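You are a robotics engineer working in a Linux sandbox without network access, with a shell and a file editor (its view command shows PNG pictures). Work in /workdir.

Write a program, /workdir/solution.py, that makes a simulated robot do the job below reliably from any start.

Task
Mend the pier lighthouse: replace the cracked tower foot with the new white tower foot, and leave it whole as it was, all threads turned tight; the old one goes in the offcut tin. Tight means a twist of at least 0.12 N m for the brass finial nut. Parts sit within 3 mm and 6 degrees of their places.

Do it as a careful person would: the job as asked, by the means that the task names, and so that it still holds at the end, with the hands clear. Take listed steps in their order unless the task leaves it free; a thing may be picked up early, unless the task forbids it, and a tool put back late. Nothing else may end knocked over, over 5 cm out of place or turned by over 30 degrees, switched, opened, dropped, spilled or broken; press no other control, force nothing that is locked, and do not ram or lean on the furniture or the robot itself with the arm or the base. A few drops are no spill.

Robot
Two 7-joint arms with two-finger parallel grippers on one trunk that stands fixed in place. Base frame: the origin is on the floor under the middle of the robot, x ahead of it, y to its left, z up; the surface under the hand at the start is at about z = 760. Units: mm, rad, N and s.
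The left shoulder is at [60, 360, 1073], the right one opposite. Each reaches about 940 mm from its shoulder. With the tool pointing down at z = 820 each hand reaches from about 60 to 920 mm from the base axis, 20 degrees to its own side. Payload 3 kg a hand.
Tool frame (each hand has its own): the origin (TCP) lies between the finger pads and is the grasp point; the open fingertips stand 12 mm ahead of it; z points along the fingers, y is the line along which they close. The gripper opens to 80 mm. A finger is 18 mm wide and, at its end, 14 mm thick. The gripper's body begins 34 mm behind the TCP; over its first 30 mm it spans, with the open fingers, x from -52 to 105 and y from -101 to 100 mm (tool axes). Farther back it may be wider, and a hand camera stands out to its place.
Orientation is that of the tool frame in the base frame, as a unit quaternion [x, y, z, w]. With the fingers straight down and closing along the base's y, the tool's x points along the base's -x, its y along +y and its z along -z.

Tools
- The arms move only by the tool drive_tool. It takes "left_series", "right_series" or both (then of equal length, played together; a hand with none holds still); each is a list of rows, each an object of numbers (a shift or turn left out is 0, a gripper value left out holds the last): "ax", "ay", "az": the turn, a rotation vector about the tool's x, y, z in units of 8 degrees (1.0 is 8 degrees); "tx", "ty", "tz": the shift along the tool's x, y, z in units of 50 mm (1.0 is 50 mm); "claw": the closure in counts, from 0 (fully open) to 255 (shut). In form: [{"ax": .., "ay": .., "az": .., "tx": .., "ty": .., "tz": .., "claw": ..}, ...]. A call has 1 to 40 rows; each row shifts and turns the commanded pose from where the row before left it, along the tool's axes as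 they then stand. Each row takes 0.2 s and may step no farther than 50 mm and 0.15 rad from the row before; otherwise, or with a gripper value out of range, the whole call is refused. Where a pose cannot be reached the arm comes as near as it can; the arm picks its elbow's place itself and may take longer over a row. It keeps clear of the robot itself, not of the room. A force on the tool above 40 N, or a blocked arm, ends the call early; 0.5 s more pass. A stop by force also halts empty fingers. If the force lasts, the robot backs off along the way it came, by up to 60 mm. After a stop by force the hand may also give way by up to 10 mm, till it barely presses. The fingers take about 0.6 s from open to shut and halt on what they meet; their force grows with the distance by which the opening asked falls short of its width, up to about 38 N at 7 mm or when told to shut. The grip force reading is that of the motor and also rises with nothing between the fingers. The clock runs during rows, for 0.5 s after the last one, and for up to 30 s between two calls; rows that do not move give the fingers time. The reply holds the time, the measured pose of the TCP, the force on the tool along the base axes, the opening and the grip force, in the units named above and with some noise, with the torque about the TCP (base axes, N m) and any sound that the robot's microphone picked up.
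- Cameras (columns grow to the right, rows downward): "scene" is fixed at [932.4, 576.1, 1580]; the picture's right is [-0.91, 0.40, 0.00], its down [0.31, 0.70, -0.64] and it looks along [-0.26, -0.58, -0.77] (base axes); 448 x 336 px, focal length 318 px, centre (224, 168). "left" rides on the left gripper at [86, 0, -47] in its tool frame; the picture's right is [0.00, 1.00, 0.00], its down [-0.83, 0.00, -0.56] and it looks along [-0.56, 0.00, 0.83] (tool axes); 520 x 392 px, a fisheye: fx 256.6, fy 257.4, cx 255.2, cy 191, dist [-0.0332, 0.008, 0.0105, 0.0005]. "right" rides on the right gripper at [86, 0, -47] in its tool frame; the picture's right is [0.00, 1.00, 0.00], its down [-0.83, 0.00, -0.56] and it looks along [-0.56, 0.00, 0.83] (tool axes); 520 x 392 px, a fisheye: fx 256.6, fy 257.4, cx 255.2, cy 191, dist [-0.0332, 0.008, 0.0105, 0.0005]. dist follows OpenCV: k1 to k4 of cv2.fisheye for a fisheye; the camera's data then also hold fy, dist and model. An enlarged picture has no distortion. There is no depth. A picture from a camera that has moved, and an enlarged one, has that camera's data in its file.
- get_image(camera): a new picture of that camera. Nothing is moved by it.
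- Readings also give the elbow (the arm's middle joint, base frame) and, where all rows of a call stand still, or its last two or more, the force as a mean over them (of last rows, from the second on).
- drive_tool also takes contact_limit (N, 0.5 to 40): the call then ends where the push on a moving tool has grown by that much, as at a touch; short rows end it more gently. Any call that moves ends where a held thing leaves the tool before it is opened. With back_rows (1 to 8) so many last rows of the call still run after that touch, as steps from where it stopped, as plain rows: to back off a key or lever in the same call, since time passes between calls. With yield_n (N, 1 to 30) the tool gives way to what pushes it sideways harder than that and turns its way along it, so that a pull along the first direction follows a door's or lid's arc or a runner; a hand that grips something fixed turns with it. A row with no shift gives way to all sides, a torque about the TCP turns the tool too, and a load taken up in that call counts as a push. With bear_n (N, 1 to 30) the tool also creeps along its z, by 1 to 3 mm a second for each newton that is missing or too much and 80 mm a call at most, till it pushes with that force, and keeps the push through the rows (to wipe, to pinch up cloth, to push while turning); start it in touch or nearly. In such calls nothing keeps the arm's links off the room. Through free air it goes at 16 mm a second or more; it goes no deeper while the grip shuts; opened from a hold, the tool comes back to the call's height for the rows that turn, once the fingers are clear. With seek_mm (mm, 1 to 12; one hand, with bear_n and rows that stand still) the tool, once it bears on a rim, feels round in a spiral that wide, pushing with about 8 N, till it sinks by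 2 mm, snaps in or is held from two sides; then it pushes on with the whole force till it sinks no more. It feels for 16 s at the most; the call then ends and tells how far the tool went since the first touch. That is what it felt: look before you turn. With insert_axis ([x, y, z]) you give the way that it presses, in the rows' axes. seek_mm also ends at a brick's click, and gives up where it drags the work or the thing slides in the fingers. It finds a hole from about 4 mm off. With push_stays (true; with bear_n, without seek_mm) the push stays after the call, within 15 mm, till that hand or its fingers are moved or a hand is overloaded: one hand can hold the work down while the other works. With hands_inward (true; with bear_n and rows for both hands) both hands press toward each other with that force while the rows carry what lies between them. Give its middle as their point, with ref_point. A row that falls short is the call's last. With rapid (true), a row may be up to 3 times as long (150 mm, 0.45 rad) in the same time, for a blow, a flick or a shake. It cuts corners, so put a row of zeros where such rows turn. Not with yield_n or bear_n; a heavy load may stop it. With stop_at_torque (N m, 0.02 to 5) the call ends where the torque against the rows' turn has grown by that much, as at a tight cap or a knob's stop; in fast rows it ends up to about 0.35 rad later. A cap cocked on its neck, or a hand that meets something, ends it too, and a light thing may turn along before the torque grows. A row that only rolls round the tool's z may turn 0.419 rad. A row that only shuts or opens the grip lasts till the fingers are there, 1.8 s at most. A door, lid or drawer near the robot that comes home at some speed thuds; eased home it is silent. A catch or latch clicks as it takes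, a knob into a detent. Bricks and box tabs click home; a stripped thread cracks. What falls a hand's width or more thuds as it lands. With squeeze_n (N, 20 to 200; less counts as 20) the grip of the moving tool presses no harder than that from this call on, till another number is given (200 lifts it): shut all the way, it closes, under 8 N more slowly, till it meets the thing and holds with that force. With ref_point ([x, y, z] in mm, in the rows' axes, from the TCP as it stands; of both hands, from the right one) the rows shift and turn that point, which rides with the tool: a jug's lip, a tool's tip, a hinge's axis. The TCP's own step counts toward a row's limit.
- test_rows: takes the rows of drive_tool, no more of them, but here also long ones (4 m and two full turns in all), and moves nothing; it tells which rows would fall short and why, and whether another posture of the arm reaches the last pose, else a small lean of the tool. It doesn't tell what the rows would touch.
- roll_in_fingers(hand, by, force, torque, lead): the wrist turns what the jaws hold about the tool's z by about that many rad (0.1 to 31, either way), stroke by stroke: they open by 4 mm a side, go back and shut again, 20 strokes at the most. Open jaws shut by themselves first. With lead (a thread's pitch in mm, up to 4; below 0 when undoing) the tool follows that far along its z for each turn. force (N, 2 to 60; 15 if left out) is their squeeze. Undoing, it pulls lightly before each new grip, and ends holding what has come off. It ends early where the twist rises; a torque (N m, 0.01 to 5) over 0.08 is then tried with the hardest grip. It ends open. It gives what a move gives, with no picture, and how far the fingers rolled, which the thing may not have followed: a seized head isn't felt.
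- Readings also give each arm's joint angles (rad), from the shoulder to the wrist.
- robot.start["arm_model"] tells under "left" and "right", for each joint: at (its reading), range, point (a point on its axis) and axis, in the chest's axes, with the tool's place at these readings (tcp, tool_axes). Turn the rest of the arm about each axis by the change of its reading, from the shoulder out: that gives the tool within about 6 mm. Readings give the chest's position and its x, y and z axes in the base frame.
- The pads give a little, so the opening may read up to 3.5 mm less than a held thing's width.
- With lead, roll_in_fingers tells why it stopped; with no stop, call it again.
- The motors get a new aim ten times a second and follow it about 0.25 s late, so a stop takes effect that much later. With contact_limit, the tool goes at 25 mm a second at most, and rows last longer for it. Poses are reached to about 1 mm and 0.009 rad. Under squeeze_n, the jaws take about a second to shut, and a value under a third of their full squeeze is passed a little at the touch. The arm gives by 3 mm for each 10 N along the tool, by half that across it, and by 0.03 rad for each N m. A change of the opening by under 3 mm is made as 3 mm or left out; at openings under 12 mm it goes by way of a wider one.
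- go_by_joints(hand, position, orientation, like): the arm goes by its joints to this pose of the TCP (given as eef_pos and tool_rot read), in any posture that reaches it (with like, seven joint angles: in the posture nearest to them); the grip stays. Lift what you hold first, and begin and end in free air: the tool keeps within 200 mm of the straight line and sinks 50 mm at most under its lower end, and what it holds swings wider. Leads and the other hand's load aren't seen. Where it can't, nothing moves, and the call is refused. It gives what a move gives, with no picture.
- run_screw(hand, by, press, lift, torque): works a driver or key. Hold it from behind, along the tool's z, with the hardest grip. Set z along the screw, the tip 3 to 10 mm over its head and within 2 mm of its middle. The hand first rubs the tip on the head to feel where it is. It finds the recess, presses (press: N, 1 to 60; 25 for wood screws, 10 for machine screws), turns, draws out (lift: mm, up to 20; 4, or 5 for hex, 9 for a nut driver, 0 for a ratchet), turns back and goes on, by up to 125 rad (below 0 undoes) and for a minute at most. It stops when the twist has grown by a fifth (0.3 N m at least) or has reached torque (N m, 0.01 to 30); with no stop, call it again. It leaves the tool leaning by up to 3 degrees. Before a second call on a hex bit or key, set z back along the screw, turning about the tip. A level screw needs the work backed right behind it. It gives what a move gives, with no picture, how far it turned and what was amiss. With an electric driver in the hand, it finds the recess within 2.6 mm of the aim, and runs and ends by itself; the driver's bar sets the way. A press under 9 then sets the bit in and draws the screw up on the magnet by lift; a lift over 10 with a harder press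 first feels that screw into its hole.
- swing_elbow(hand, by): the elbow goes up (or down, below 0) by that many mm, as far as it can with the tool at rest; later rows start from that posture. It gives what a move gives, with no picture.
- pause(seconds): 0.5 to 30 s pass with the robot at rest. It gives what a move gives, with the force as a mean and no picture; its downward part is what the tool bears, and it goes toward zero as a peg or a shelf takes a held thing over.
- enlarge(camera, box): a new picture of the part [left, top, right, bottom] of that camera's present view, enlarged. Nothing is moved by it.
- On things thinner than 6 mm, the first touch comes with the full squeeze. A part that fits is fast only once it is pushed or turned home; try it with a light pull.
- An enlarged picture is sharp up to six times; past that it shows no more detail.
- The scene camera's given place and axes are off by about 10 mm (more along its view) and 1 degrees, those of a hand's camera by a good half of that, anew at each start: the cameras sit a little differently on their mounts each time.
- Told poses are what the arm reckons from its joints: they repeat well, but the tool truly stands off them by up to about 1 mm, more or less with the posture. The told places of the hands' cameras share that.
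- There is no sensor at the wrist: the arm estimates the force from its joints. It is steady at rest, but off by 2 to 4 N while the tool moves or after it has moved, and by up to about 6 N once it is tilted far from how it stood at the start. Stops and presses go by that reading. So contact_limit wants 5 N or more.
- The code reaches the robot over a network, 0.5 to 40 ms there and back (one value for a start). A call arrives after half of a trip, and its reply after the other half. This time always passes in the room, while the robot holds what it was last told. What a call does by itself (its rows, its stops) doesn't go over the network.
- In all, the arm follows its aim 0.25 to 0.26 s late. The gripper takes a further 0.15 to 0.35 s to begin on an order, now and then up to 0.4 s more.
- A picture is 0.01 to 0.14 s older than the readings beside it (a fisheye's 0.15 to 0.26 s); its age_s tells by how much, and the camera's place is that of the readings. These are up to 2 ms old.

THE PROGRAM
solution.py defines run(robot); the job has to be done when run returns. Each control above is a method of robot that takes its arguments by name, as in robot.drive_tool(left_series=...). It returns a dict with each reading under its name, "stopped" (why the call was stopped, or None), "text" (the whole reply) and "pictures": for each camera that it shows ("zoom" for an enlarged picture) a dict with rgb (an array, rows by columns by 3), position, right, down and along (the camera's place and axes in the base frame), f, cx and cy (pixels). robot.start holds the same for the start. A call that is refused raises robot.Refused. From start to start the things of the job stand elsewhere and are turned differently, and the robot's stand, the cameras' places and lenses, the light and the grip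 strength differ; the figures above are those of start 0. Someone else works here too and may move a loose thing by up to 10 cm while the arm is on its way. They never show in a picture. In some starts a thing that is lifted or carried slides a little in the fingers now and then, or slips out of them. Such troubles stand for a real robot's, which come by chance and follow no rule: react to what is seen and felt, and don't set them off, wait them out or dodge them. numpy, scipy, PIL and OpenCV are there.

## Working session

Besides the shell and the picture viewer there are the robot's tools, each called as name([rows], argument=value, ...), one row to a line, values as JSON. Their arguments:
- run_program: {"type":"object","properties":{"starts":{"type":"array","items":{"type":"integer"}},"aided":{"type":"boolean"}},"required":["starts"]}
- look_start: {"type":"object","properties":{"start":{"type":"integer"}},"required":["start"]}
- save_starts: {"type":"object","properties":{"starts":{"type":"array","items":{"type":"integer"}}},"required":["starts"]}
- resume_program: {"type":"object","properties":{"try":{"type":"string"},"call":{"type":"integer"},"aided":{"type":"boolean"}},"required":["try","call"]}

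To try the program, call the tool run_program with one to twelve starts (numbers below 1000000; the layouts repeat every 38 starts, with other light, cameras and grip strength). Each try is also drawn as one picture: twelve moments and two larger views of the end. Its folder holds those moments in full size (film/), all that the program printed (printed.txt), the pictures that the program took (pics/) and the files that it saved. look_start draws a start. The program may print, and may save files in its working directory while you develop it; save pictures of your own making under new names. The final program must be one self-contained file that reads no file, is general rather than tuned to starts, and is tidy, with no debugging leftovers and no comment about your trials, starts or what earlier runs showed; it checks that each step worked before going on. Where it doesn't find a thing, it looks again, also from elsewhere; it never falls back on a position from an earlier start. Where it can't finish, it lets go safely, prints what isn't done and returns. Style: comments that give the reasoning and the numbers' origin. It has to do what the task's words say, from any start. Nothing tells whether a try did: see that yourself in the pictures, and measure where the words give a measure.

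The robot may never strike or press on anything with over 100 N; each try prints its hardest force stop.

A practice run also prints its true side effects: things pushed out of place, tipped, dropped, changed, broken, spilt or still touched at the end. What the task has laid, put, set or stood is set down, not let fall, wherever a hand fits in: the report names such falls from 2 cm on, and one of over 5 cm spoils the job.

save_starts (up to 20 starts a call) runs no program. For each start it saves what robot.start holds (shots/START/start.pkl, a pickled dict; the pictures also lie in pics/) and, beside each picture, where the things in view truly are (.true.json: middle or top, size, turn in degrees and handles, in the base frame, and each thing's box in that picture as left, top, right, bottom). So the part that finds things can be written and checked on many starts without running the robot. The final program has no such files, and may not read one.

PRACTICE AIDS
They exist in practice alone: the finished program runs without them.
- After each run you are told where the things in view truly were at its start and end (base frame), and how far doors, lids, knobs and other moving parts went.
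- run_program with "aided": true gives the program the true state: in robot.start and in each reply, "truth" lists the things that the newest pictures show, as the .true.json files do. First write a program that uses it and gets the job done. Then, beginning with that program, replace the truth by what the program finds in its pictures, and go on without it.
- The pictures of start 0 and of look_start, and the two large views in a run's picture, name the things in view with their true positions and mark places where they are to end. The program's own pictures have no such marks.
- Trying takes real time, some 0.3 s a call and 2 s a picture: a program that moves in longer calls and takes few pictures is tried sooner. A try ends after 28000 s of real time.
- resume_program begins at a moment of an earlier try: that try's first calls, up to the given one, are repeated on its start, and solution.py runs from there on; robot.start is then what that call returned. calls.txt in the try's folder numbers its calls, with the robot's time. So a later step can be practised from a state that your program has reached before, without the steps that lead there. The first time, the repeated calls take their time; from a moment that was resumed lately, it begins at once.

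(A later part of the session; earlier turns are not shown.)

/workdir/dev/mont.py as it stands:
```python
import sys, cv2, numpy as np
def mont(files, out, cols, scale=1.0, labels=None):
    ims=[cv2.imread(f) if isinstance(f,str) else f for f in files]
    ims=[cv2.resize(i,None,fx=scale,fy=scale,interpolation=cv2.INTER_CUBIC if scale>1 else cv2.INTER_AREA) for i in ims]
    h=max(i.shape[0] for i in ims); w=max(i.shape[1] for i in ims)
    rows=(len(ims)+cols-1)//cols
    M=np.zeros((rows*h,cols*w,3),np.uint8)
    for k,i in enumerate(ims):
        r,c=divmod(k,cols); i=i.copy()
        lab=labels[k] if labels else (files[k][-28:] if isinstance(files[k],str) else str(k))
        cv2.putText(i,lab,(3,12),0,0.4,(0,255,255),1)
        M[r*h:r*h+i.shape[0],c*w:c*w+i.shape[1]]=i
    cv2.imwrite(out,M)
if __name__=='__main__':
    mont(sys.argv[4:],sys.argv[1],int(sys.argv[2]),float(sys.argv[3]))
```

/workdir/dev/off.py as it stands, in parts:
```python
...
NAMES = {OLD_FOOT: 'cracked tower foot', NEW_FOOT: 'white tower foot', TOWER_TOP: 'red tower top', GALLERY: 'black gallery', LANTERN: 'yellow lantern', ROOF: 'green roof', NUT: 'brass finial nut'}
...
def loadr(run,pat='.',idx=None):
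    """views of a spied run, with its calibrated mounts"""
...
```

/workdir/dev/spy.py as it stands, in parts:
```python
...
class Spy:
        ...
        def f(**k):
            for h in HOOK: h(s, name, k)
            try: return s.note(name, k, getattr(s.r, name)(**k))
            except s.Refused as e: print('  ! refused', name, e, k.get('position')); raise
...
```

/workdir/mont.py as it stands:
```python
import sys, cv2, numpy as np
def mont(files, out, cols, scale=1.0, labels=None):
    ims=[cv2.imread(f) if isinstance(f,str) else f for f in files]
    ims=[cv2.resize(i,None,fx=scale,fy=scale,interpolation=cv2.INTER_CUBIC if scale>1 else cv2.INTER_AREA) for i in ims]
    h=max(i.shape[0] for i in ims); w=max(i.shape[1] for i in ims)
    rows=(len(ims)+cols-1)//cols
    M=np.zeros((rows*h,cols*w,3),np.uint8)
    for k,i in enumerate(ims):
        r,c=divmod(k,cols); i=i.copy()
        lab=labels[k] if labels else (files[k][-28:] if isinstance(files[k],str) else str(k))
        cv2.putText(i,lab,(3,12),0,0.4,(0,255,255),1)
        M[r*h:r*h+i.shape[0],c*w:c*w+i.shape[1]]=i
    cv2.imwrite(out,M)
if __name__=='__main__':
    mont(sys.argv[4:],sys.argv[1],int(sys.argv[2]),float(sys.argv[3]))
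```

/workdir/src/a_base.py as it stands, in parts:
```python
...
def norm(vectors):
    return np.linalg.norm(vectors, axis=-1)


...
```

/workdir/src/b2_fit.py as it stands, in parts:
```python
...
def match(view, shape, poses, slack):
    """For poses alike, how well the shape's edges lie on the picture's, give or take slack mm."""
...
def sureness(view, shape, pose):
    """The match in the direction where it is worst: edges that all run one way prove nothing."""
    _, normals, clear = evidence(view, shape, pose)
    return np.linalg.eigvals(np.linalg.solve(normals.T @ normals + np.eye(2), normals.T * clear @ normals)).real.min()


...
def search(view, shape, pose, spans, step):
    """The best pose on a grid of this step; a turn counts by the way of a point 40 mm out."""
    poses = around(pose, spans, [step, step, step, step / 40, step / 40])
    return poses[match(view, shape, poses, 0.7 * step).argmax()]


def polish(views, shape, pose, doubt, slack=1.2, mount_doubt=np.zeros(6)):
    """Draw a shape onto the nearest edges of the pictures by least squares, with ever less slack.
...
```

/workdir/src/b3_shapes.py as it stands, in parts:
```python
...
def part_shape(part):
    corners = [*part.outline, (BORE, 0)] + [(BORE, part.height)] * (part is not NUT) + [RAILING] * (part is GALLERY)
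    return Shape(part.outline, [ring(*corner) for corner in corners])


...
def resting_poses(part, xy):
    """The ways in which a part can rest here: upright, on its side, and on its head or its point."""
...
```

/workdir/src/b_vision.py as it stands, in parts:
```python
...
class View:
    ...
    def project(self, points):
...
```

```bash
cd /workdir/dev && cat > q7.py <<'E'
from off import *
import os
for d in sorted(glob.glob('/workdir/runs/0[12]*_*')):
    run=d.split('/')[-1]
    if not os.path.exists(d+'/log.pkl'): continue
    try: V=loadr(run,'find_part:')
    except Exception as e: continue
    for v in V:
        part=v.part
        if not part or 'survey' in v.tag or NAMES[part] not in v.T: continue
        t=v.T[NAMES[part]]; c=np.array(t['centre']); u=v.project(c[None])[0]
        if norm(u/np.array(v.rgb.shape[1::-1])-.5)>.2 or c[2]>795: continue
        sh=part_shape(part); P=resting_poses(part,c[:2]+1)
        rough=[search(v,sh,p,(15,15,0,0,0),2.5) for p in P]
        sc=np.array([match(v,sh,p[None],1.75)[0] for p in rough]); ks=np.argsort(sc)[::-1][:6]
        F=[polish([v],sh,rough[k],(5,5,2,.2,.1),2.5) for k in ks]
        print(run,v.i,part.name,t['tilt'],' '.join('%.2f:%d:%.2f'%(sc[k]/sc.max(),f[4]*57.3,sureness(v,sh,f)) for k,f in zip(ks,F)))
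E
export OMP_NUM_THREADS=1 OPENBLAS_NUM_THREADS=1; python3 q7.py
```

```text
019_start100 326 red tower top 0 1.00:0:0.78 0.64:104:0.43 0.63:76:0.31 0.62:102:0.42 0.61:190:0.22 0.55:85:0.10
020_start1 160 finial nut 0 1.00:148:0.47 1.00:160:0.35 1.00:126:0.34 0.98:124:0.33 0.98:148:0.47 0.97:126:0.33
020_start1 174 finial nut 0 1.00:159:0.38 0.95:149:0.39 0.95:0:0.65 0.94:157:0.39 0.93:159:0.38 0.91:158:0.39
020_start113 398 red tower top 0 1.00:0:0.90 0.65:111:0.46 0.65:190:0.23 0.65:84:0.12 0.63:99:0.40 0.61:95:0.16
020_start2 181 roof 0 1.00:0:0.87 1.00:140:0.37 0.99:152:0.26 0.98:140:0.29 0.98:153:0.25 0.97:139:0.38
020_start3 206 lantern 0 1.00:-1:0.74 0.87:178:0.65 0.59:86:0.22 0.58:94:0.24 0.58:93:0.22 0.54:86:0.21
020_start3 431 roof 0 1.00:148:0.61 0.98:148:0.63 0.98:148:0.61 0.97:148:0.63 0.94:0:0.79 0.93:148:0.63
020_start4 333 red tower top 95 1.00:94:0.86 0.86:82:0.28 0.82:87:0.25 0.75:81:0.27 0.75:94:0.86 0.74:97:0.23
020_start4 384 red tower top 0 1.00:0:0.89 0.66:88:0.28 0.63:190:0.22 0.62:73:0.33 0.62:84:0.15 0.58:69:0.37
020_start4 412 red tower top 95 1.00:94:0.86 0.92:94:0.86 0.87:81:0.20 0.75:79:0.22 0.71:169:0.19 0.68:87:0.15
020_start4 450 red tower top 0 1.00:0:0.91 0.64:102:0.40 0.62:190:0.21 0.57:84:0.11 0.56:93:0.28 0.55:68:0.32
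020_start5 366 gallery 180 1.00:179:0.57 0.91:-7:0.45 0.72:80:0.21 0.71:74:0.28 0.65:74:0.29 0.58:84:0.38
020_start5 404 gallery 0 1.00:0:0.62 0.91:169:0.41 0.48:110:0.33 0.48:69:0.28 0.45:68:0.26 0.45:111:0.33
020_start6 354 new foot 180 1.00:179:0.47 0.72:89:0.05 0.71:90:0.02 0.65:86:0.13 0.61:96:0.25 0.60:89:-0.02
020_start6 356 new foot 180 1.00:179:0.49 0.75:90:-0.04 0.72:90:0.07 0.64:86:0.11 0.63:89:-0.02 0.62:96:0.25
020_start6 404 new foot 180 1.00:180:0.58 0.60:95:0.29 0.52:-7:0.27 0.48:96:0.28 0.45:88:0.21 0.45:88:0.21
020_start6 434 new foot 180 nan:180:0.00 nan:90:0.00 nan:90:0.00 nan:90:0.00 nan:90:0.00 nan:90:0.00
023_start100 331 red tower top 0 1.00:0:0.80 0.64:89:0.27 0.59:190:0.24 0.56:90:0.22 0.52:87:0.22 0.51:90:0.18
023_start113 359 new foot 0 1.00:0:0.79 0.56:170:0.27 0.53:87:0.26 0.53:77:0.29 0.53:73:0.34 0.50:87:0.26
023_start6 338 new foot 0 1.00:0:0.86 0.66:180:0.44 0.55:89:0.16 0.51:88:0.13 0.47:85:0.20 0.47:92:0.15
023_start6 368 new foot 0 1.00:0:0.79 0.55:84:0.29 0.45:87:0.27 0.44:84:0.29 0.43:82:0.29 0.40:85:0.15
025_start208 292 new foot 0 1.00:0:0.88 0.74:157:0.41 0.46:69:0.24 0.45:69:0.24 0.44:88:0.20 0.44:69:0.24
025_start209 447 finial nut 0 1.00:158:0.16 0.99:157:0.16 0.97:0:0.56 0.95:158:0.41 0.95:158:0.43 0.95:110:0.16
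025_start209 467 finial nut 0 1.00:137:0.31 0.99:132:0.32 0.97:131:0.32 0.93:0:0.60 0.93:143:0.37 0.88:143:0.36
025_start213 289 new foot 0 1.00:0:0.74 0.76:181:0.38 0.53:96:0.21 0.52:82:0.17 0.52:66:0.27 0.51:87:0.02
025_start218 346 gallery 0 1.00:-1:0.49 0.89:169:0.46 0.32:88:0.00 0.28:91:0.05 0.26:86:0.01 0.25:93:0.01
025_start220 312 red tower top 0 1.00:0:0.89 0.75:172:0.27 0.49:86:0.14 0.48:85:0.14 0.47:93:0.12 0.46:84:0.14
026_start311 391 roof 0 1.00:152:0.60 1.00:144:0.28 0.99:152:0.62 0.98:152:0.59 0.98:137:0.27 0.98:140:0.19
026_start312 297 new foot 0 1.00:0:0.65 0.55:85:0.26 0.53:85:0.25 0.52:85:0.24 0.49:87:0.25 0.47:85:0.10
026_start321 334 cracked foot 0 1.00:0:0.61 0.75:167:0.41 0.49:89:0.11 0.47:90:0.16 0.43:88:0.10 0.43:91:0.14
026_start341 325 cracked foot 0 1.00:0:0.68 0.87:159:0.37 0.47:85:0.15 0.43:99:0.14 0.43:90:0.10 0.42:90:0.12
026_start341 357 cracked foot 0 1.00:0:0.63 0.66:167:0.37 0.52:95:0.16 0.48:74:0.24 0.45:86:0.13 0.45:108:0.29
029_start2002 366 lantern 0 1.00:-2:0.64 0.88:170:0.59 0.49:94:0.20 0.48:91:0.18 0.48:93:0.24 0.47:102:0.36
029_start2005 360 gallery 0 1.00:-1:0.54 0.93:171:0.36 0.46:113:0.32 0.43:59:0.46 0.42:61:0.40 0.42:110:0.32
029_start2005 383 gallery 0 1.00:0:0.54 0.91:167:0.38 0.41:81:0.16 0.40:65:0.23 0.38:64:0.27 0.38:97:0.15
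029_start2005 399 gallery 0 1.00:0:0.72 0.93:170:0.49 0.69:70:0.45 0.68:99:0.33 0.65:98:0.34 0.64:71:0.43/workdir/dev/q7.py:17: RuntimeWarning: invalid value encountered in scalar divide
  print(run,v.i,part.name,t['tilt'],' '.join('%.2f:%d:%.2f'%(sc[k]/sc.max(),f[4]*57.3,sureness(v,sh,f)) for k,f in zip(ks,F)))
```

```bash
cd /workdir && wc -l src/* && cat src/c_arm.py
```

```text
   86 src/a_base.py
  159 src/b2_fit.py
   80 src/b3_shapes.py
   77 src/b4_find.py
  145 src/b_vision.py
  225 src/c_arm.py
   79 src/d_plan.py
  161 src/e_survey.py
  350 src/f_job.py
 1362 total
# ---------------------------------------------------------------------------- the arms

def hand_balls(pos, rot, opening):
    """Balls (x, y, z, radius) that cover the fingers, the palm, the box on its back,
    the camera and the hand's neck; sizes as given and as the other hand's camera sees them."""
    balls = [(0, side * (opening / 2 + out), z, 10) for side in (-1, 1) for out, z in ((5, 4), (12, -20))]
    balls += [(x, y, z, 12) for x in (-12, 12) for y in range(-90, 91, 18) for z in (-45, -85)]
    balls += [(-44, y, z, 10) for y in (-8, 8) for z in (-53, -76)]
    balls += [(95, 0, -66, 24), (0, 0, -135, 65), (0, 0, -190, 50), (0, 0, -240, 50)]
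    balls = np.array(balls, float)
    return np.c_[pos + balls[:, :3] @ rot.T, balls[:, 3]]


class Arm:
    """One arm with its gripper and its camera."""

    def __init__(self, robot, name):
        self.robot, self.name = robot, name
        self.mount = np.zeros(6)    # how the camera truly sits, see View
        self.held = None            # the part in the fingers
        self.twist = 0.0            # its heading less the hand's
        self.lean = 0.0             # the hand's lean at which it is upright
        self.read(robot.start)
        model, chest = robot.start["arm_model"][name], np.array(robot.start["chest position"])
        self.home = np.array(model["at"])
        self.low, self.high = np.array(model["range"]).T
        self.pivots, self.axes = np.array(model["point"]) + chest, np.array(model["axis"])
        self.home_pos, self.home_rot = np.array(model["tcp"]) + chest, np.array(model["tool_axes"]).T
        self.shoulder = self.pivots[1]
        self.easy_yaw = yaw_of(self.rot) + self.rolled - np.arctan2(*(self.pos - self.shoulder)[1::-1])

    def read(self, reply):
        self.pos = np.array(reply[self.name + "_eef_pos"])
        self.rot = Rotation.from_quat(reply[self.name + "_tool_rot"]).as_matrix()
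        self.joints = np.array(reply[self.name + "_joint angles"])
        self.gap = reply[self.name + "_finger_gap"]

    def chain(self, joints):
        """The tool's pose and each joint's point and axis at these joint angles."""
        rot, shift, pivots, axes = np.eye(3), np.zeros(3), [], []
        for pivot, axis, angle in zip(self.pivots, self.axes, joints - self.home):
            pivots.append(rot @ pivot + shift)
            axes.append(rot @ axis)
            step = rotation(axis * angle)
            shift, rot = shift + rot @ (pivot - step @ pivot), rot @ step
        return rot @ self.home_pos + shift, rot @ self.home_rot, np.array(pivots), np.array(axes)

    def posture(self, pos, rot):
        """Joint angles for a pose, elbow up, and their room to the limits (< 0: out of reach)."""
        middle, half = (self.low + self.high) / 2, (self.high - self.low) / 2
        best = self.joints, -1.0
        for roll in (-1.7, 1.7):
            joints = np.r_[self.home[:6], middle[6] + roll]
            for count in range(50):
                here, turned, pivots, axes = self.chain(joints)
                miss = np.r_[(pos - here) / 300, cv2.Rodrigues(rot @ turned.T)[0].ravel()]
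                slope = np.vstack([np.cross(axes, here - pivots).T / 300, axes.T])
                inverse = slope.T @ np.linalg.inv(slope @ slope.T + 1e-3 * np.eye(6))
                wish = np.zeros(7)
                if count < 40:      # the last rounds only close the miss
                    wish = -0.5 * ((joints - middle) / half) ** 5
                    wish[:3] += np.cross(axes[:3], pivots[3] - pivots[:3])[:, 2] / 1000
                step = inverse @ (miss - slope @ wish) + wish
                joints = np.clip(joints + step / max(1, 2 * np.abs(step).max()), self.low, self.high)
            # The elbow (joint 4) is straight at 0.47, well before its own limit.
            room = min((half - np.abs(joints - middle)).min(), abs(joints[3] - 0.47) + 0.05)
            if norm(miss) < 0.004 and room > best[1]:
                best = joints, room
        return best

    def nearest(self, pos):
        """The place nearest to this one where the upright hand has room to turn; it reaches to about 790 mm."""
        out = pos[:2] - self.shoulder[:2]
        return at(self.shoulder[:2] + out * np.clip(norm(out), 380, 755) / norm(out), pos[2])

    def wrist_balls(self, joints):
        """Balls (x, y, z, radius) that cover the wrist and the forearm, which bulges to one side."""
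        _, _, pivots, axes = self.chain(joints)
        wrist, side = pivots[5], -axes[5]
        back = axes[4] * np.sign(axes[4] @ (pivots[3] - wrist))
        return np.array([[*(wrist + aside * side + behind * back), 52]
                         for aside, behind in ((-20, 0), (10, 0), (45, 0), (80, 0), (70, 60), (55, 120), (0, 200))])

    def rows(self, poses, step=45.0, long_way=False, pace=0.14):
        """Rows from the present pose through the given ones, in straight lines."""
        rows, pos, rot = [], self.pos, self.rot
        for goal, goal_rot in poses:
            yaw = wrap(yaw_of(goal_rot) - yaw_of(rot))
            if long_way and abs(yaw) > 0.2:
                yaw -= TURN * np.sign(yaw)
            swing = rotation_vector(rotation(-yaw * UP) @ goal_rot @ rot.T)
            count = int(max(norm(goal - pos) / step, np.hypot(yaw, norm(swing)) / pace)) + 1
            stride, first = (goal - pos) / count, rot
            for share in np.arange(1, count + 1) / count:
                turned = rotation(share * yaw * UP) @ rotation(share * swing) @ first
                values = np.r_[rot.T @ stride / 50, np.degrees(rotation_vector(rot.T @ turned)) / 8]
                rows.append(dict(zip(("tx", "ty", "tz", "ax", "ay", "az"), values.tolist())))
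                rot = turned
            pos = goal
        return rows

    def drive(self, rows, **options):
        """Play rows; False if they were cut short by a touch or by the arm's reach."""
        for first in range(0, len(rows), 40):
            reply = self.robot.drive_tool(**{self.name + "_series": rows[first:first + 40]}, **options)
            self.read(reply)
            if self.held and (self.gap < self.held.width / 2 or "left the tool" in reply["text"]):
                part, self.held = self.held, None
                raise Setback("the %s slipped out of the fingers" % part.name)
            if reply["stopped"] or "out of reach" in reply["text"]:
                return False
        return True

    def move(self, pos, rot=None, step=45.0, long_way=False, **options):
        if not self.drive(self.rows([(pos, self.rot if rot is None else rot)], step, long_way), **options):
            raise Blocked("the %s arm was stopped on its way" % self.name)

    def rise(self, height):
        """Go straight up. If a joint runs out on the way, the hand turns and draws in a little to ease it."""
        if self.pos[2] < height - 2 and not self.drive(self.rows([(at(self.pos, height), self.rot)], 20.0)):
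            eased = self.chain(np.clip(self.joints, self.low + 0.3, self.high - 0.3))[1]
            self.move(at(0.97 * self.pos + 0.03 * self.shoulder, height), eased, step=20.0)

    def swing(self, pos, rot, then=()):
        """Go to a pose, turning whichever way round lets the arm also reach the places to come."""
        for long_way in (False, True):
            rows = self.rows([(place, rot) for place in (pos, *then)], 120.0, long_way, pace=0.3)
            if "every row is in reach" in self.robot.test_rows(**{self.name + "_series": rows})["text"]:
                self.move(pos, rot, long_way=long_way)
                return True
        return False

    def unwind(self, pos, rot, like):
        """Change the posture by a joint move. It may sag by 50 mm, so it is made that much higher."""
        self.swing(at(self.pos, max(self.pos[2], CLEAR + 50)), self.rot)
        try:
            self.read(self.robot.go_by_joints(
                hand=self.name, position=at(pos, max(pos[2], CLEAR + 50)).tolist(),
                orientation=Rotation.from_matrix(rot).as_quat().tolist(), like=like.tolist()))
        except self.robot.Refused:
            return False
        return True

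    def travel(self, pos, rot, work=None):
        """Go to a pose over the top of things, in a posture that also gets down to the work and up again."""
        self.rise(CLEAR)
        work = pos if work is None else work
        # Upright, at half the reach and with the last joint mid-range, the hand can turn every way.
        bearing = np.arctan2(*(pos + self.pos - 2 * self.shoulder)[1::-1])
        hub = at(self.shoulder + 520 * towards(bearing), CLEAR + 50), facing(bearing + self.easy_yaw)
        detours = (lambda: True,
                   lambda: self.swing(*hub) or self.unwind(*hub, self.posture(*hub)[0]),
                   lambda: self.unwind(pos, rot, self.posture(work, rot)[0]),
                   lambda: self.unwind(hub[0], rot, self.posture(work, rot)[0]))
        if not any(detour() and self.swing(pos, rot, (work, at(work, pos[2]))) for detour in detours):
            raise Blocked("the %s arm has no way to its place" % self.name)

    def feel_down(self, pos, rot, step=2.0):
        """Sink to pos or onto what is in the way; returns by how much it stays above pos."""
        touch = np.inf
        # Joint friction shifts the force reading by up to 8 N, so a touch is more, and is felt twice.
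        while not self.drive(self.rows([(pos, rot)], step), contact_limit=9) and touch - self.pos[2] > 1:
            touch = self.pos[2]
            self.move(self.pos + 2 * UP, rot)
        return self.pos[2] - pos[2]

    def open(self, width):
        self.drive([{"claw": int(255 * (1 - min(width, 80) / 80))}])

    def shut(self):
        self.drive([{"claw": 255}])

    def grip(self, part, heading):
        """Shut the fingers on a part, and check by their opening that they have it."""
        self.shut()
        if abs(self.gap - part.width) > 3:
            self.open(part.width + 16)
            raise Setback("the fingers missed the %s" % part.name)
        self.held, self.twist, self.lean = part, heading - yaw_of(self.rot), np.arcsin(self.rot[2, 0])

    def release(self, margin=16):
        self.held = None
        self.open(self.gap + margin)

    def roll(self, angle, advance=0.0):
        """Rows that roll about the fingers' axis (clockwise from above) and advance along it."""
        count = int(abs(angle) / 0.41) + 1
        return [{"az": float(np.degrees(angle) / 8 / count), "tz": float(advance / 50 / count)}] * count

    def wind(self, angle, torque, pitch):
        """Screw on what is between the fingers, and let go; True if it resisted with this torque."""
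        reply = self.robot.roll_in_fingers(hand=self.name, by=angle, force=60, torque=torque, lead=pitch)
        self.read(reply)
        return "rose to the torque" in (reply["stopped"] or "")

    @property
    def rolled(self):
        """How far the last joint stands clockwise from the middle of its range."""
        return (self.joints[6] - (self.low[6] + self.high[6]) / 2) * np.sign(self.axes[6] @ self.home_rot[:, 2])

    def rest(self):
        """Up and out to its own side, where the other arm has room."""
        place = at(self.shoulder * [1, 1.2, 1] + [340, 0, 0], TABLE + 340)
        if norm(self.pos - place) > 20:
            self.travel(place, facing(0))

    def look(self):
        """A wide picture. It lags by a quarter second, so the arm first stands still."""
        self.drive(STILL)
        return View(self.robot.get_image(camera=self.name)["pictures"][self.name], self)

    def look_at(self, points):
        """An enlarged picture that takes in these points."""
        self.drive(STILL)
        lens = dict(self.robot.start["pictures"][self.name], position=self.pos + self.rot @ CAMERA)
        turned = self.rot @ Rotation.from_quat(self.robot.start[self.name + "_tool_rot"]).as_matrix().T
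        for axis in ("right", "down", "along"):
            lens[axis] = turned @ lens[axis]
        pixels, size = View(lens, self).project(np.array(points)), np.array(lens["rgb"].shape[1::-1])
        half = np.clip(np.ptp(pixels, axis=0).max() / 2, 44, size[1] / 2 - 1)     # sharp up to six times
        middle = np.clip((pixels.min(0) + pixels.max(0)) / 2, half, size - half)
        box = [int(side) for side in np.r_[middle - half, middle + half]]
        return View(self.robot.enlarge(camera=self.name, box=box)["pictures"]["zoom"], self)
```

```bash
cd /workdir && cat src/f_job.py
```

```text
# ----------------------------------------------------------------------------- the job

PITCH = 0.8             # of the rod's M5 thread
THREAD = 6 * PITCH      # the nut is held by six turns; pictures give its height to about 1 mm
STROKE = 5.1            # the last joint's range, less a margin
PRESS = 7 * GIVE        # 7 N on the nut keep the loose pier from turning along, and start the thread
NUT_OPEN = 38           # the fingers swing back round the nut with 9 mm to spare
TIGHT = 0.12            # N m, as the task asks


class Job:
    """The steps of the repair. Each starts from what the bench knows, so it can be tried again."""

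    def __init__(self, robot):
        self.robot, self.bench = robot, Bench()
        self.arms = [Arm(robot, "right"), Arm(robot, "left")]
        self.eyes = Eyes(self.arms, self.bench)
        self.arm = self.arms[0]     # the one that works on the tower
        self.rod_yaw = 0.0          # and the side from which it does
        self.wound = 0.0            # how far the nut has been turned onto the thread
        self.berth = None           # the pose in which the pier was found
        pictures = robot.start["pictures"]
        self.first_views = [View(pictures["scene"])] + [View(pictures[arm.name], arm) for arm in self.arms]

    def steps(self):
        """What there is to do: (in words, the step, the part that it needs)."""
        return ([("find the things", self.survey, None)]
                + [("take off the " + part.name, self.take_off, part) for part in UPPER_PARTS[::-1]]
                + [("put the cracked foot in the tin", self.discard, OLD_FOOT)]
                + [("put on the " + part.name, self.put_on, part) for part in [NEW_FOOT, *UPPER_PARTS]]
                + [("set the pier straight", self.put_back, None), ("take the hands away", self.withdraw, None)])

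    def attempt(self, step, part):
        for _ in range(10):
            try:
                if part not in [None, *self.bench.stack, *self.bench.places, *(arm.held for arm in self.arms)]:
                    last_seen = self.eyes.active.pos
                    self.eyes.find_tower()      # a falling part may have pushed the pier
                    self.eyes.find_part(part, last_seen)
                return step(part) if part else step()
            except Setback as setback:
                print("Trying again: %s." % setback)
        raise Trouble("the step kept going wrong")

    def survey(self):
        self.eyes.survey(self.first_views)
        self.arm, self.berth = self.eyes.arm_for(self.bench.pier, self.eyes.active), self.bench.pier

    # Carrying parts

    def approach(self, arm, part, options, above, aside=0.0):
        """Choose among the options and go to so far above it; returns its TCP and orientation."""
        self.eyes.use(arm)
        while True:
            pos, rot = self.bench.stance(arm, part, options)
            try:
                goal = pos + above * UP + aside * towards(yaw_of(rot))
                arm.travel(at(goal, CLEAR), rot, pos)
                # The arm picks its posture itself, so the wrist may not be where it was planned.
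                wrist = arm.wrist_balls(arm.joints) + [*(pos - arm.pos), 0]
                if self.bench.crowding(wrist, self.bench.posts(part), pos) > 5:
                    raise Blocked("the %s wrist would come down on the tower" % arm.name)
                arm.move(goal, rot, contact_limit=18)       # down among the things: slowly, ready to stop
                return pos, rot
            except Blocked:
                options = [option for option in options
                           if norm(option[1] - pos) > 60 or norm(rotation_vector(option[2] @ rot.T)) > 0.4]

    def take(self, arm, part):
        """Get a part upright into this hand. What only the other hand reaches comes by way of the table."""
        other = self.arms[1 - self.arms.index(arm)]
        if arm.held:
            return
        if other.held or self.eyes.arm_for(self.bench.places.get(part, self.bench.pier), arm) is other:
            self.take(other, part)
            self.park(other, self.arms)
        if part in self.bench.stack:
            self.lift_off(part)
        else:
            self.pick(arm, part)

    def pick(self, arm, part):
        bench, pose = self.bench, self.bench.places[part]
        if abs(pose[4]) > 0.4:
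            self.stand_up(arm, part)
        # Gripped as it was taken off, it goes back turned as it was.
        liked = self.rod_yaw + bench.headings.get(part, bench.pier[3]) - bench.pier[3]
        # Where the usual lean leaves no room, the hand takes another and brings the part into the open.
        options = [option for lean in (0.0, LEAN / 2, LEAN)
                   for option in turns(at(pose, TABLE + part.grip), liked, lean, cost=6 * (lean != part.lean))]
        if part is NEW_FOOT:    # at the edge of the arm's reach, the pads can also take it short of its axis
            options += [(cost + 1, pos + 6 * towards(yaw_of(rot)), rot) for cost, pos, rot in options]
        self.grasp(arm, part, options)
        if abs(arm.lean - part.lean) > 0.1:
            self.park(arm, [arm])
            raise Setback("the %s had to be brought into the open" % part.name)

    def grasp(self, arm, part, options):
        arm.open(70)
        pos, rot = self.approach(arm, part, options, 45)
        expected = self.bench.places.pop(part)
        pose = self.eyes.watch_part(arm, part, expected)
        pos = at(pos + waist(part, pose) - waist(part, expected), pos[2])
        arm.open(part.width + 14)
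        arm.move(pos + 30 * UP, rot)
        if arm.feel_down(pos, rot, 5) > 4:
            raise Setback("something is in the way of the fingers at the %s" % part.name)
        arm.grip(part, self.bench.headings[part])

    def stand_up(self, arm, part):
        """Tip a fallen part toward upright by as much as the hand can swing over the table: from its
        camera nearly touching to its back nearly touching. Set down within 45 degrees, it rights itself."""
        pose, forward, back = self.bench.places[part], np.radians(48), np.radians(-24)
        middle = waist(part, pose)
        pos, step = at(middle, max(middle[2], TABLE + 15)), YAWS[1] if pose[4] > 2.8 else TURN
        self.grasp(arm, part, turns(pos, pose[3], forward, step) + turns(pos, pose[3] + np.pi, back, step))
        arm.lean = back if arm.lean > 0 else forward
        self.park(arm, [arm])
        del self.bench.places[part]
        raise Setback("the %s had to be stood up" % part.name)

    def park(self, arm, arms):
        """Stand the held part on free table, in reach of these arms."""
        part, options = arm.held, []
        for cost, spot in self.bench.free_spots(arms, self.bench.pier):
            options += turns(at(spot, TABLE + part.grip), yaw_of(arm.rot), arm.lean, cost=cost)
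        self.set_down(arm, *self.approach(arm, part, options, 25))

    def set_down(self, arm, pos, rot):
        """Let go only once the table bears the part, then see that it stands."""
        part = arm.held
        if not 1.5 < arm.feel_down(at(pos, TABLE + 8), rot) < part.grip + 12:
            raise Setback("the %s didn't come down on the table" % part.name)
        arm.release(10)
        arm.rise(pos[2] + 45)
        self.bench.headings[part] = arm.twist + yaw_of(rot)
        self.bench.places[part] = self.eyes.watch_part(arm, part, standing(pos))

    # Taking the tower apart

    def lift_off(self, part):
        arm, bench = self.arm, self.bench
        height = TABLE + part.seat + part.grip
        arm.open(70)
        _, rot = self.approach(arm, part, turns(at(bench.pier, height), self.rod_yaw, part.lean), TABLE + 180 - height)
        self.eyes.watch_tower(arm)
        arm.open(part.width + 16)
        arm.move(at(bench.pier, TABLE + 175), rot)
        if arm.feel_down(at(bench.pier, height), rot, 5) > 4:
            raise Setback("something is in the way of the fingers at the %s" % part.name)
        if part is NUT:
            self.unscrew()
        else:
            self.rod_yaw = yaw_of(rot)
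        bench.stack.remove(part)
        arm.grip(part, bench.pier[3])
        arm.move(at(arm.pos, TABLE + TIP + part.grip + 15), step=15.0)

    def take_off(self, part):
        self.take(self.arm, part)
        self.park(self.arm, [self.arm])

    def discard(self, part):
        arm, bench = self.eyes.arm_for(self.bench.tin, self.arm), self.bench
        self.take(arm, part)
        _, rot = self.approach(arm, part, turns(at(bench.tin, TABLE + part.grip), bench.tin[3] + np.pi / 2, part.lean),
                               130, ASIDE)
        pose, score = fit(arm.look_at(cage(bench.tin, 95, 0, 28)), TIN, bench.tin, (6, 6, 0, 0.1, 0))
        if score < SURELY_THERE:
            self.eyes.find_tin()
            raise Setback("the tin wasn't where it had been")
        bench.tin = pose
        arm.move(at(pose, TABLE + part.grip + 50), rot)
        self.set_down(arm, at(pose, TABLE + part.grip), rot)

    # Building it up again

    def put_on(self, part):
        arm, bench = self.arm, self.bench
        if not (part is NUT and part in bench.stack and self.wound):
            self.take(arm, part)
            self.thread(part)
            self.wound = 0.0
        if part is NUT:
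            return self.tighten()
        arm.rise(TABLE + 175)
        height = self.eyes.height_on_rod(self.eyes.watch_tower(arm), part)
        if height is None or height > 3:
            bench.stack.remove(part)
            raise Setback("the %s isn't on its seat" % part.name)

    def thread(self, part):
        """Lead the held part over the rod and down onto its seat; the nut onto the top of the thread."""
        arm, bench = self.arm, self.bench
        liked = bench.pier[3] - arm.twist
        options = turns(at(bench.pier, TABLE + part.seat + part.grip), liked, part.lean, part.repeat)
        self.approach(arm, part, options, TIP + 12 - part.seat, 0 if part is NUT else ASIDE)
        # The bore clears the rod by 0.5 mm. One picture of both the part and the rod's tip
        # gives their distance to 0.3 mm, since the camera's errors are the same for both.
        view = self.eyes.watch_tower(arm, cage(arm.pos, part.radius + 5, TIP, TIP + 12 + part.height))
        tip = at(search(view, ROD_TIP, bench.pier, (1.5, 1.5, 0, 0, 0), 0.3), TABLE + TIP)
        pose, score = held_pose(view, part)
        if score < THERE or abs(pose[4]) > 0.11:
            self.regrip("the %s has slid in the fingers" % part.name)
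        # The rod has room between palm and camera for a few degrees more or less of lean.
        heading = true_heading(view, part, pose, arm.twist + yaw_of(arm.rot))
        rot = facing(yaw_of(arm.rot) + np.clip(wrap(bench.pier[3] - heading, part.repeat), -0.1, 0.1),
                     part.lean and part.lean - np.clip(pose[4], -0.06, 0.04))
        entry, grip = tip - (placed(np.outer((0, part.grip), UP), pose) - arm.pos) @ arm.rot @ rot.T
        for nudge in ((0, 0, 0), (1.2, 0, 0), (-1.2, 0, 0), (0, 1.2, 0), (0, -1.2, 0)):
            for height in (9, 4):       # the second move takes up what the first fell short
                arm.move(entry + nudge + height * UP, rot)
            if arm.feel_down(entry + nudge - 8 * UP, rot) < 6:
                break
        else:
            self.regrip("the %s didn't go onto the rod" % part.name)
        seat = at(grip + nudge, entry[2] - TIP + part.seat)
        if part is NUT:
            down = (self.eyes.height_on_rod(self.eyes.watch_tower(arm), NUT) or np.inf) < 1.5 * THREAD
        else:       # it may slide a few mm in the fingers on the way
            down = -4 < arm.feel_down(seat - 5 * UP, rot, 5) - 5 < 6
        if not down:
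            self.regrip("the %s stuck on the rod" % part.name)
        arm.release()
        bench.stack.append(part)

    def regrip(self, why):
        self.park(self.arm, [self.arm])
        self.eyes.find_tower()
        raise Setback(why)

    # The nut

    def grip_nut(self, roll):
        """Swing the open fingers back to this roll and take the nut anew; returns its height over its seat."""
        arm, bench = self.arm, self.bench
        arm.open(NUT_OPEN)
        if norm(arm.pos - at(bench.pier, TABLE + 152)) > 12:
            arm.travel(at(bench.pier, TABLE + 155), facing(yaw_of(arm.rot)))
        arm.drive(arm.roll(roll - arm.rolled))
        view = self.eyes.watch_tower(arm, turned=0.3 * np.arange(-3, 2))    # a tight nut takes the pier along
        height = self.eyes.height_on_rod(view, NUT)
        if height is not None:
            arm.move(at(bench.pier, TABLE + NUT.seat + NUT.grip + np.clip(height, 0, 5)), facing(yaw_of(arm.rot)))
            arm.shut()
        if abs(arm.gap - NUT.width) > 3:
            bench.stack.remove(NUT)
            raise Setback("the nut isn't on the rod")
        return height

    def turn_nut(self, angle, press=PRESS):
        arm = self.arm
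        arm.drive(arm.roll(0, press) + arm.roll(angle, PITCH * angle / TURN) + arm.roll(0, -press))

    def loosen(self):
        """Break the nut loose by a small turn, pressing harder if the pier turns along."""
        for press in (PRESS, 2 * PRESS, 3 * PRESS):
            self.grip_nut(STROKE / 2)
            heading = self.bench.pier[3]
            self.turn_nut(-0.2, press)
            self.eyes.watch_tower(self.arm)
            if self.bench.pier[3] - heading < 0.1:
                return
        raise Trouble("the nut is seized")

    def unscrew(self):
        """Undo the nut till it has stopped rising, then try by a small lift that the pier stays behind."""
        arm, bench, strokes_at_top = self.arm, self.bench, 0
        self.loosen()
        for _ in range(12):
            strokes_at_top += self.grip_nut(STROKE / 2) > THREAD - 1
            self.turn_nut(-STROKE)
            if strokes_at_top == 4:
                break
        arm.move(arm.pos + 7 * UP)
        view = arm.look_at(cage(bench.pier, 26, 0, 167))
        if fit(view, tower_shape(bench.stack), bench.pier, (3, 3, 7.5, 0.1, 0))[0][2] > TABLE + 3.5:
            arm.move(arm.pos - 7 * UP)
            arm.release()
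            raise Setback("the nut was still on its thread")

    def tighten(self):
        """Run the nut down by whole strokes while it is surely short of its seat, and then by feel.
        It is firm when it resists the twist asked for, or turns the loose pier along, which takes about
        0.15 N m. For a margin it is twice nipped up as hard as the fingers can, and tried again each time."""
        arm, bench, times_firm = self.arm, self.bench, 0
        while (self.wound + STROKE) * PITCH / TURN < THREAD:
            self.grip_nut(-STROKE / 2)
            self.turn_nut(STROKE)
            self.wound += STROKE
        height = self.grip_nut(0)
        for _ in range(40):
            if height > THREAD / 2:
                break
            if times_firm == 3:
                return
            arm.drive(arm.roll(0, PRESS / 2) + arm.roll(0.35 if times_firm else 0))
            heading, resisted = bench.pier[3], arm.wind(0.6, TIGHT, PITCH)
            height = self.grip_nut(0)
            times_firm = times_firm + 1 if resisted or heading - bench.pier[3] > 0.3 else 0
        arm.release()
        self.wound = 0.0
        raise Setback("the nut didn't run down to the roof")

    # Finishing

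    def put_back(self):
        """The pier has crept under the work. Lift it a little by the tight nut and set it as it stood."""
        arm, bench = self.arm, self.bench
        for _ in range(3):
            self.grip_nut(0)
            way, turn = self.berth[:3] - bench.pier[:3], np.clip(self.berth[3] - bench.pier[3], -STROKE / 2, STROKE / 2)
            # Far off, it was moved by someone else, and the way back may not be free.
            if norm(way) > 30 or norm(way) < 1.5 and abs(turn) < 0.05:
                break
            over, rot = arm.pos + 4 * UP, rotation(turn * UP) @ arm.rot
            arm.drive(arm.rows([(over, arm.rot), (over + way, rot), (arm.pos + way, rot)], 2.0, pace=0.05))
            bench.pier = standing(self.berth, 0, bench.pier[3] + turn)
        arm.open(NUT_OPEN)

    def withdraw(self):
        """See from above that the lighthouse stands whole, and take both hands away."""
        self.eyes.find_tower()
        for arm in self.arms:
            arm.rest()

    def give_up(self):
        """Set down what is held and lift the hands clear, as far as that can be done."""
        for arm in self.arms:
            with suppress(Trouble, self.robot.Refused):
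                if arm.held:
                    self.park(arm, [arm])
            with suppress(Trouble, self.robot.Refused):
                if arm.held:
                    arm.feel_down(at(arm.pos, TABLE), arm.rot, 5)
                arm.release()
                arm.rise(CLEAR)


def run(robot):
    job = Job(robot)
    steps = job.steps()
    for done, (_, step, part) in enumerate(steps):
        try:
            job.attempt(step, part)
        except (Trouble, robot.Refused) as trouble:
            job.give_up()
            print("Stopped: %s. Not done: %s." % (trouble, ", ".join(words for words, _, _ in steps[done:])))
            return
    print("The lighthouse is mended and the cracked foot is in the tin.")
```

```bash
cd /workdir && cat src/b2_fit.py && cat dev/build.sh && grep -n "travel(" src/*
```

```text
# ---------------------------------------------------------------------- outline fitting
# A pose is (x, y, z, direction, tilt): a thing's underside, and its axis tilted toward that
# direction. A held part has a sixth figure, its tilt to the side. Edges are pairs of points
# close together, in the thing's own frame.

def axes_of(poses):
    return Rotation.from_euler("ZYX"[:poses.shape[-1] - 3], poses[..., 3:]).as_matrix()


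def placed(points, poses):
    """Points of a thing in the base frame, for one pose or for a table of poses."""
    return points @ np.swapaxes(axes_of(poses), -1, -2) + poses[..., None, :3]


def standing(xy, height=0.0, direction=0.0):
    return np.array([xy[0], xy[1], TABLE + height, direction, 0.0])


def line(*corners, spacing=2.0):
    edges = []
    for start, end in zip(np.array(corners[:-1], float), np.array(corners[1:], float)):
        count = int(norm(end - start) / spacing) + 1
        points = start + (np.arange(count)[:, None] + 0.5) / count * (end - start)
        edges.append(np.stack([points, points + (end - start) / 1000], 1))
    return np.vstack(edges)


def ring(radius, height):
    angles = np.linspace(0, TURN, int(6 + 3.5 * radius), endpoint=False)[:, None] + [0, 0.001]
    return np.stack([radius * np.cos(angles), radius * np.sin(angles), np.full_like(angles, height)], -1)


class Shape:
    """What a camera sees of a thing: its edges, and the flanks of a turned body."""

    def __init__(self, outline=(), edges=(), cover=None):
        self.outline, self.edges = outline, edges
        self.cover = outline if cover is None else cover    # the turned body that hides edges

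    def hidden(self, points, eye):
        if not len(self.cover):
            return np.zeros(len(points), bool)
        way = (eye - points) / norm(eye - points)[:, None]
        ray = points + np.arange(1, 160, 1.5)[:, None, None] * way
        radii, heights = np.transpose(self.cover)
        return (norm(ray[..., :2]) < np.interp(ray[..., 2], heights, radii, 0, 0) - 0.15).any(0)

    def seen(self, view, pose):
        """The edges in sight when the thing has about this pose."""
        eye = (view.camera()[0] - pose[:3]) @ axes_of(pose)
        edges = list(self.edges)
        for (low_radius, low), (high_radius, high) in zip(self.outline, self.outline[1:]):
            # A cone's flanks are where the line of sight grazes it.
            cosine = (low_radius + (high_radius - low_radius) / (high - low + 1e-6) * (eye[2] - low)) / norm(eye[:2])
            if high - low > 2 and abs(cosine) < 1:
                for side in (-1, 1):
                    out = towards(np.arctan2(eye[1], eye[0]) + side * np.arccos(cosine))
                    edges.append(line(low_radius * out + low * UP, high_radius * out + high * UP))
        edges = np.vstack(edges)
        return edges[~self.hidden(edges[:, 0], eye) & view.shows(placed(edges[:, 0], pose))]


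def drawn(view, edges, poses):
    """Where the edges fall in the picture, and their normals there."""
    pixels = view.project(placed(edges[:, 0], poses))
    along = view.project(placed(edges[:, 1], poses)) - pixels
    return pixels, along[..., ::-1] * [1, -1] / (norm(along)[..., None] + 1e-12)


def response(field, pixels, normals):
    """How clearly the picture has edges with these normals at these places."""
    found, (x, y) = sample(field, pixels), np.moveaxis(normals, -1, 0)
    return found[..., 0] * (x * x - y * y) + found[..., 1] * 2 * x * y


def match(view, shape, poses, slack):
    """For poses alike, how well the shape's edges lie on the picture's, give or take slack mm."""
    middle = poses[len(poses) // 2]
    edges = shape.seen(view, middle)
    if len(edges) < 12:
        return np.zeros(len(poses))
    field = view.edge_field(slack / view.pixel_size(middle[:3]))
    return np.concatenate([response(field, *drawn(view, edges, some)).mean(1)
                           for some in np.array_split(poses, len(poses) // 500 + 1)])


def evidence(view, shape, pose):
    """For each edge in sight: its place in the picture (in mm), its normal, and how clearly it is there."""
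    size, edges = view.pixel_size(pose[:3]), shape.seen(view, pose)
    if len(edges) < 12:
        return np.eye(2), np.eye(2), np.zeros(2)
    pixels, normals = drawn(view, edges, pose)
    return pixels * size, normals, response(view.edge_field(0.3 / size), pixels[None], normals)[0]


def sureness(view, shape, pose):
    """The match in the direction where it is worst: edges that all run one way prove nothing."""
    _, normals, clear = evidence(view, shape, pose)
    return np.linalg.eigvals(np.linalg.solve(normals.T @ normals + np.eye(2), normals.T * clear @ normals)).real.min()


def explained(view, shape, pose):
    """How much of the picture's edges a pose accounts for; lines that fall together count once."""
    places, _, clear = evidence(view, shape, pose)
    return (clear / np.exp(-(norm(places[:, None] - places) / 2) ** 2).sum(1)).sum()


def around(pose, spans, steps):
    """A grid of poses up to spans away."""
    ranges = [np.arange(-(span // step), span // step + 1) * step for span, step in zip(spans, steps)]
    return pose + np.stack(np.meshgrid(*ranges, indexing="ij"), -1).reshape(-1, len(pose))


def search(view, shape, pose, spans, step):
    """The best pose on a grid of this step; a turn counts by the way of a point 40 mm out."""
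    poses = around(pose, spans, [step, step, step, step / 40, step / 40])
    return poses[match(view, shape, poses, 0.7 * step).argmax()]


def polish(views, shape, pose, doubt, slack=1.2, mount_doubt=np.zeros(6)):
    """Draw a shape onto the nearest edges of the pictures by least squares, with ever less slack.
    Doubt says how far each figure of the pose, or of the camera's mount, may be off."""
    arm, doubt = views[0].arm, np.diag(np.r_[doubt, mount_doubt])
    first, ways = np.r_[pose, arm.mount], doubt[doubt.any(1)]
    shares = np.zeros(len(ways))

    def adopt(some):
        values = first + some @ ways
        arm.mount = values[-6:]
        return values[:-6]

    for width in np.geomspace(slack, 0.25, 16):
        stiffness, pull = np.eye(len(ways)), -shares
        for view in views:
            pose = adopt(shares)
            edges = shape.seen(view, pose)
            if len(edges) < 12:
                continue
            pixels, normals = drawn(view, edges, pose)
            steps = np.linspace(-2.5, 2.5, 31)[:, None]
            offsets = steps * max(width / view.pixel_size(pose[:3]), 1.2)
            weights = response(view.edge_field(0), pixels + offsets[..., None] * normals, normals)
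            weights = weights.clip(0) ** 2 * np.exp(-steps ** 2 / 2) / 15
            slopes = np.array([((drawn(view, edges, adopt(shares + nudge))[0] - pixels) * normals).sum(1) * 1000
                               for nudge in np.eye(len(ways)) / 1000])
            stiffness += slopes * weights.sum(0) @ slopes.T
            pull = pull + slopes @ (weights * offsets).sum(0)
        shares = shares + np.linalg.solve(stiffness, pull)
    return adopt(shares)


def fit(view, shape, poses, spans, step=1.5, doubt=None):
    """The pose that matches best within about spans of any of the given ones, and how well it does."""
    rough = [search(view, shape, pose, spans, step) for pose in np.atleast_2d(poses)]
    rough.sort(key=lambda pose: -match(view, shape, pose[None], 0.7 * step)[0])
    fine = [polish([view], shape, pose, doubt or spans, step) for pose in rough[:6]]
    return max(((pose, sureness(view, shape, pose)) for pose in fine), key=lambda pair: pair[1])


#!/bin/bash
cd /workdir; cat src/a_base.py src/b_vision.py src/b2_fit.py src/b3_shapes.py src/b4_find.py src/c_arm.py src/d_plan.py src/e_survey.py src/f_job.py "$@" > solution.py; python3 -m py_compile solution.py && wc -l solution.py; python3 -m pyflakes solution.py 2>/dev/null | head
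src/c_arm.py:144:    def travel(self, pos, rot, work=None):
src/c_arm.py:205:            self.travel(place, facing(0))
src/e_survey.py:33:        arm.travel(arm.nearest(at(spot, TABLE + 270) - 90 * towards(yaw)), facing(yaw))
src/e_survey.py:65:        arm.travel(arm.nearest(at(pose, CLEAR + 25)), facing(0))
src/f_job.py:58:                arm.travel(at(goal, CLEAR), rot, pos)
src/f_job.py:239:            arm.travel(at(bench.pier, TABLE + 155), facing(yaw_of(arm.rot)))
```

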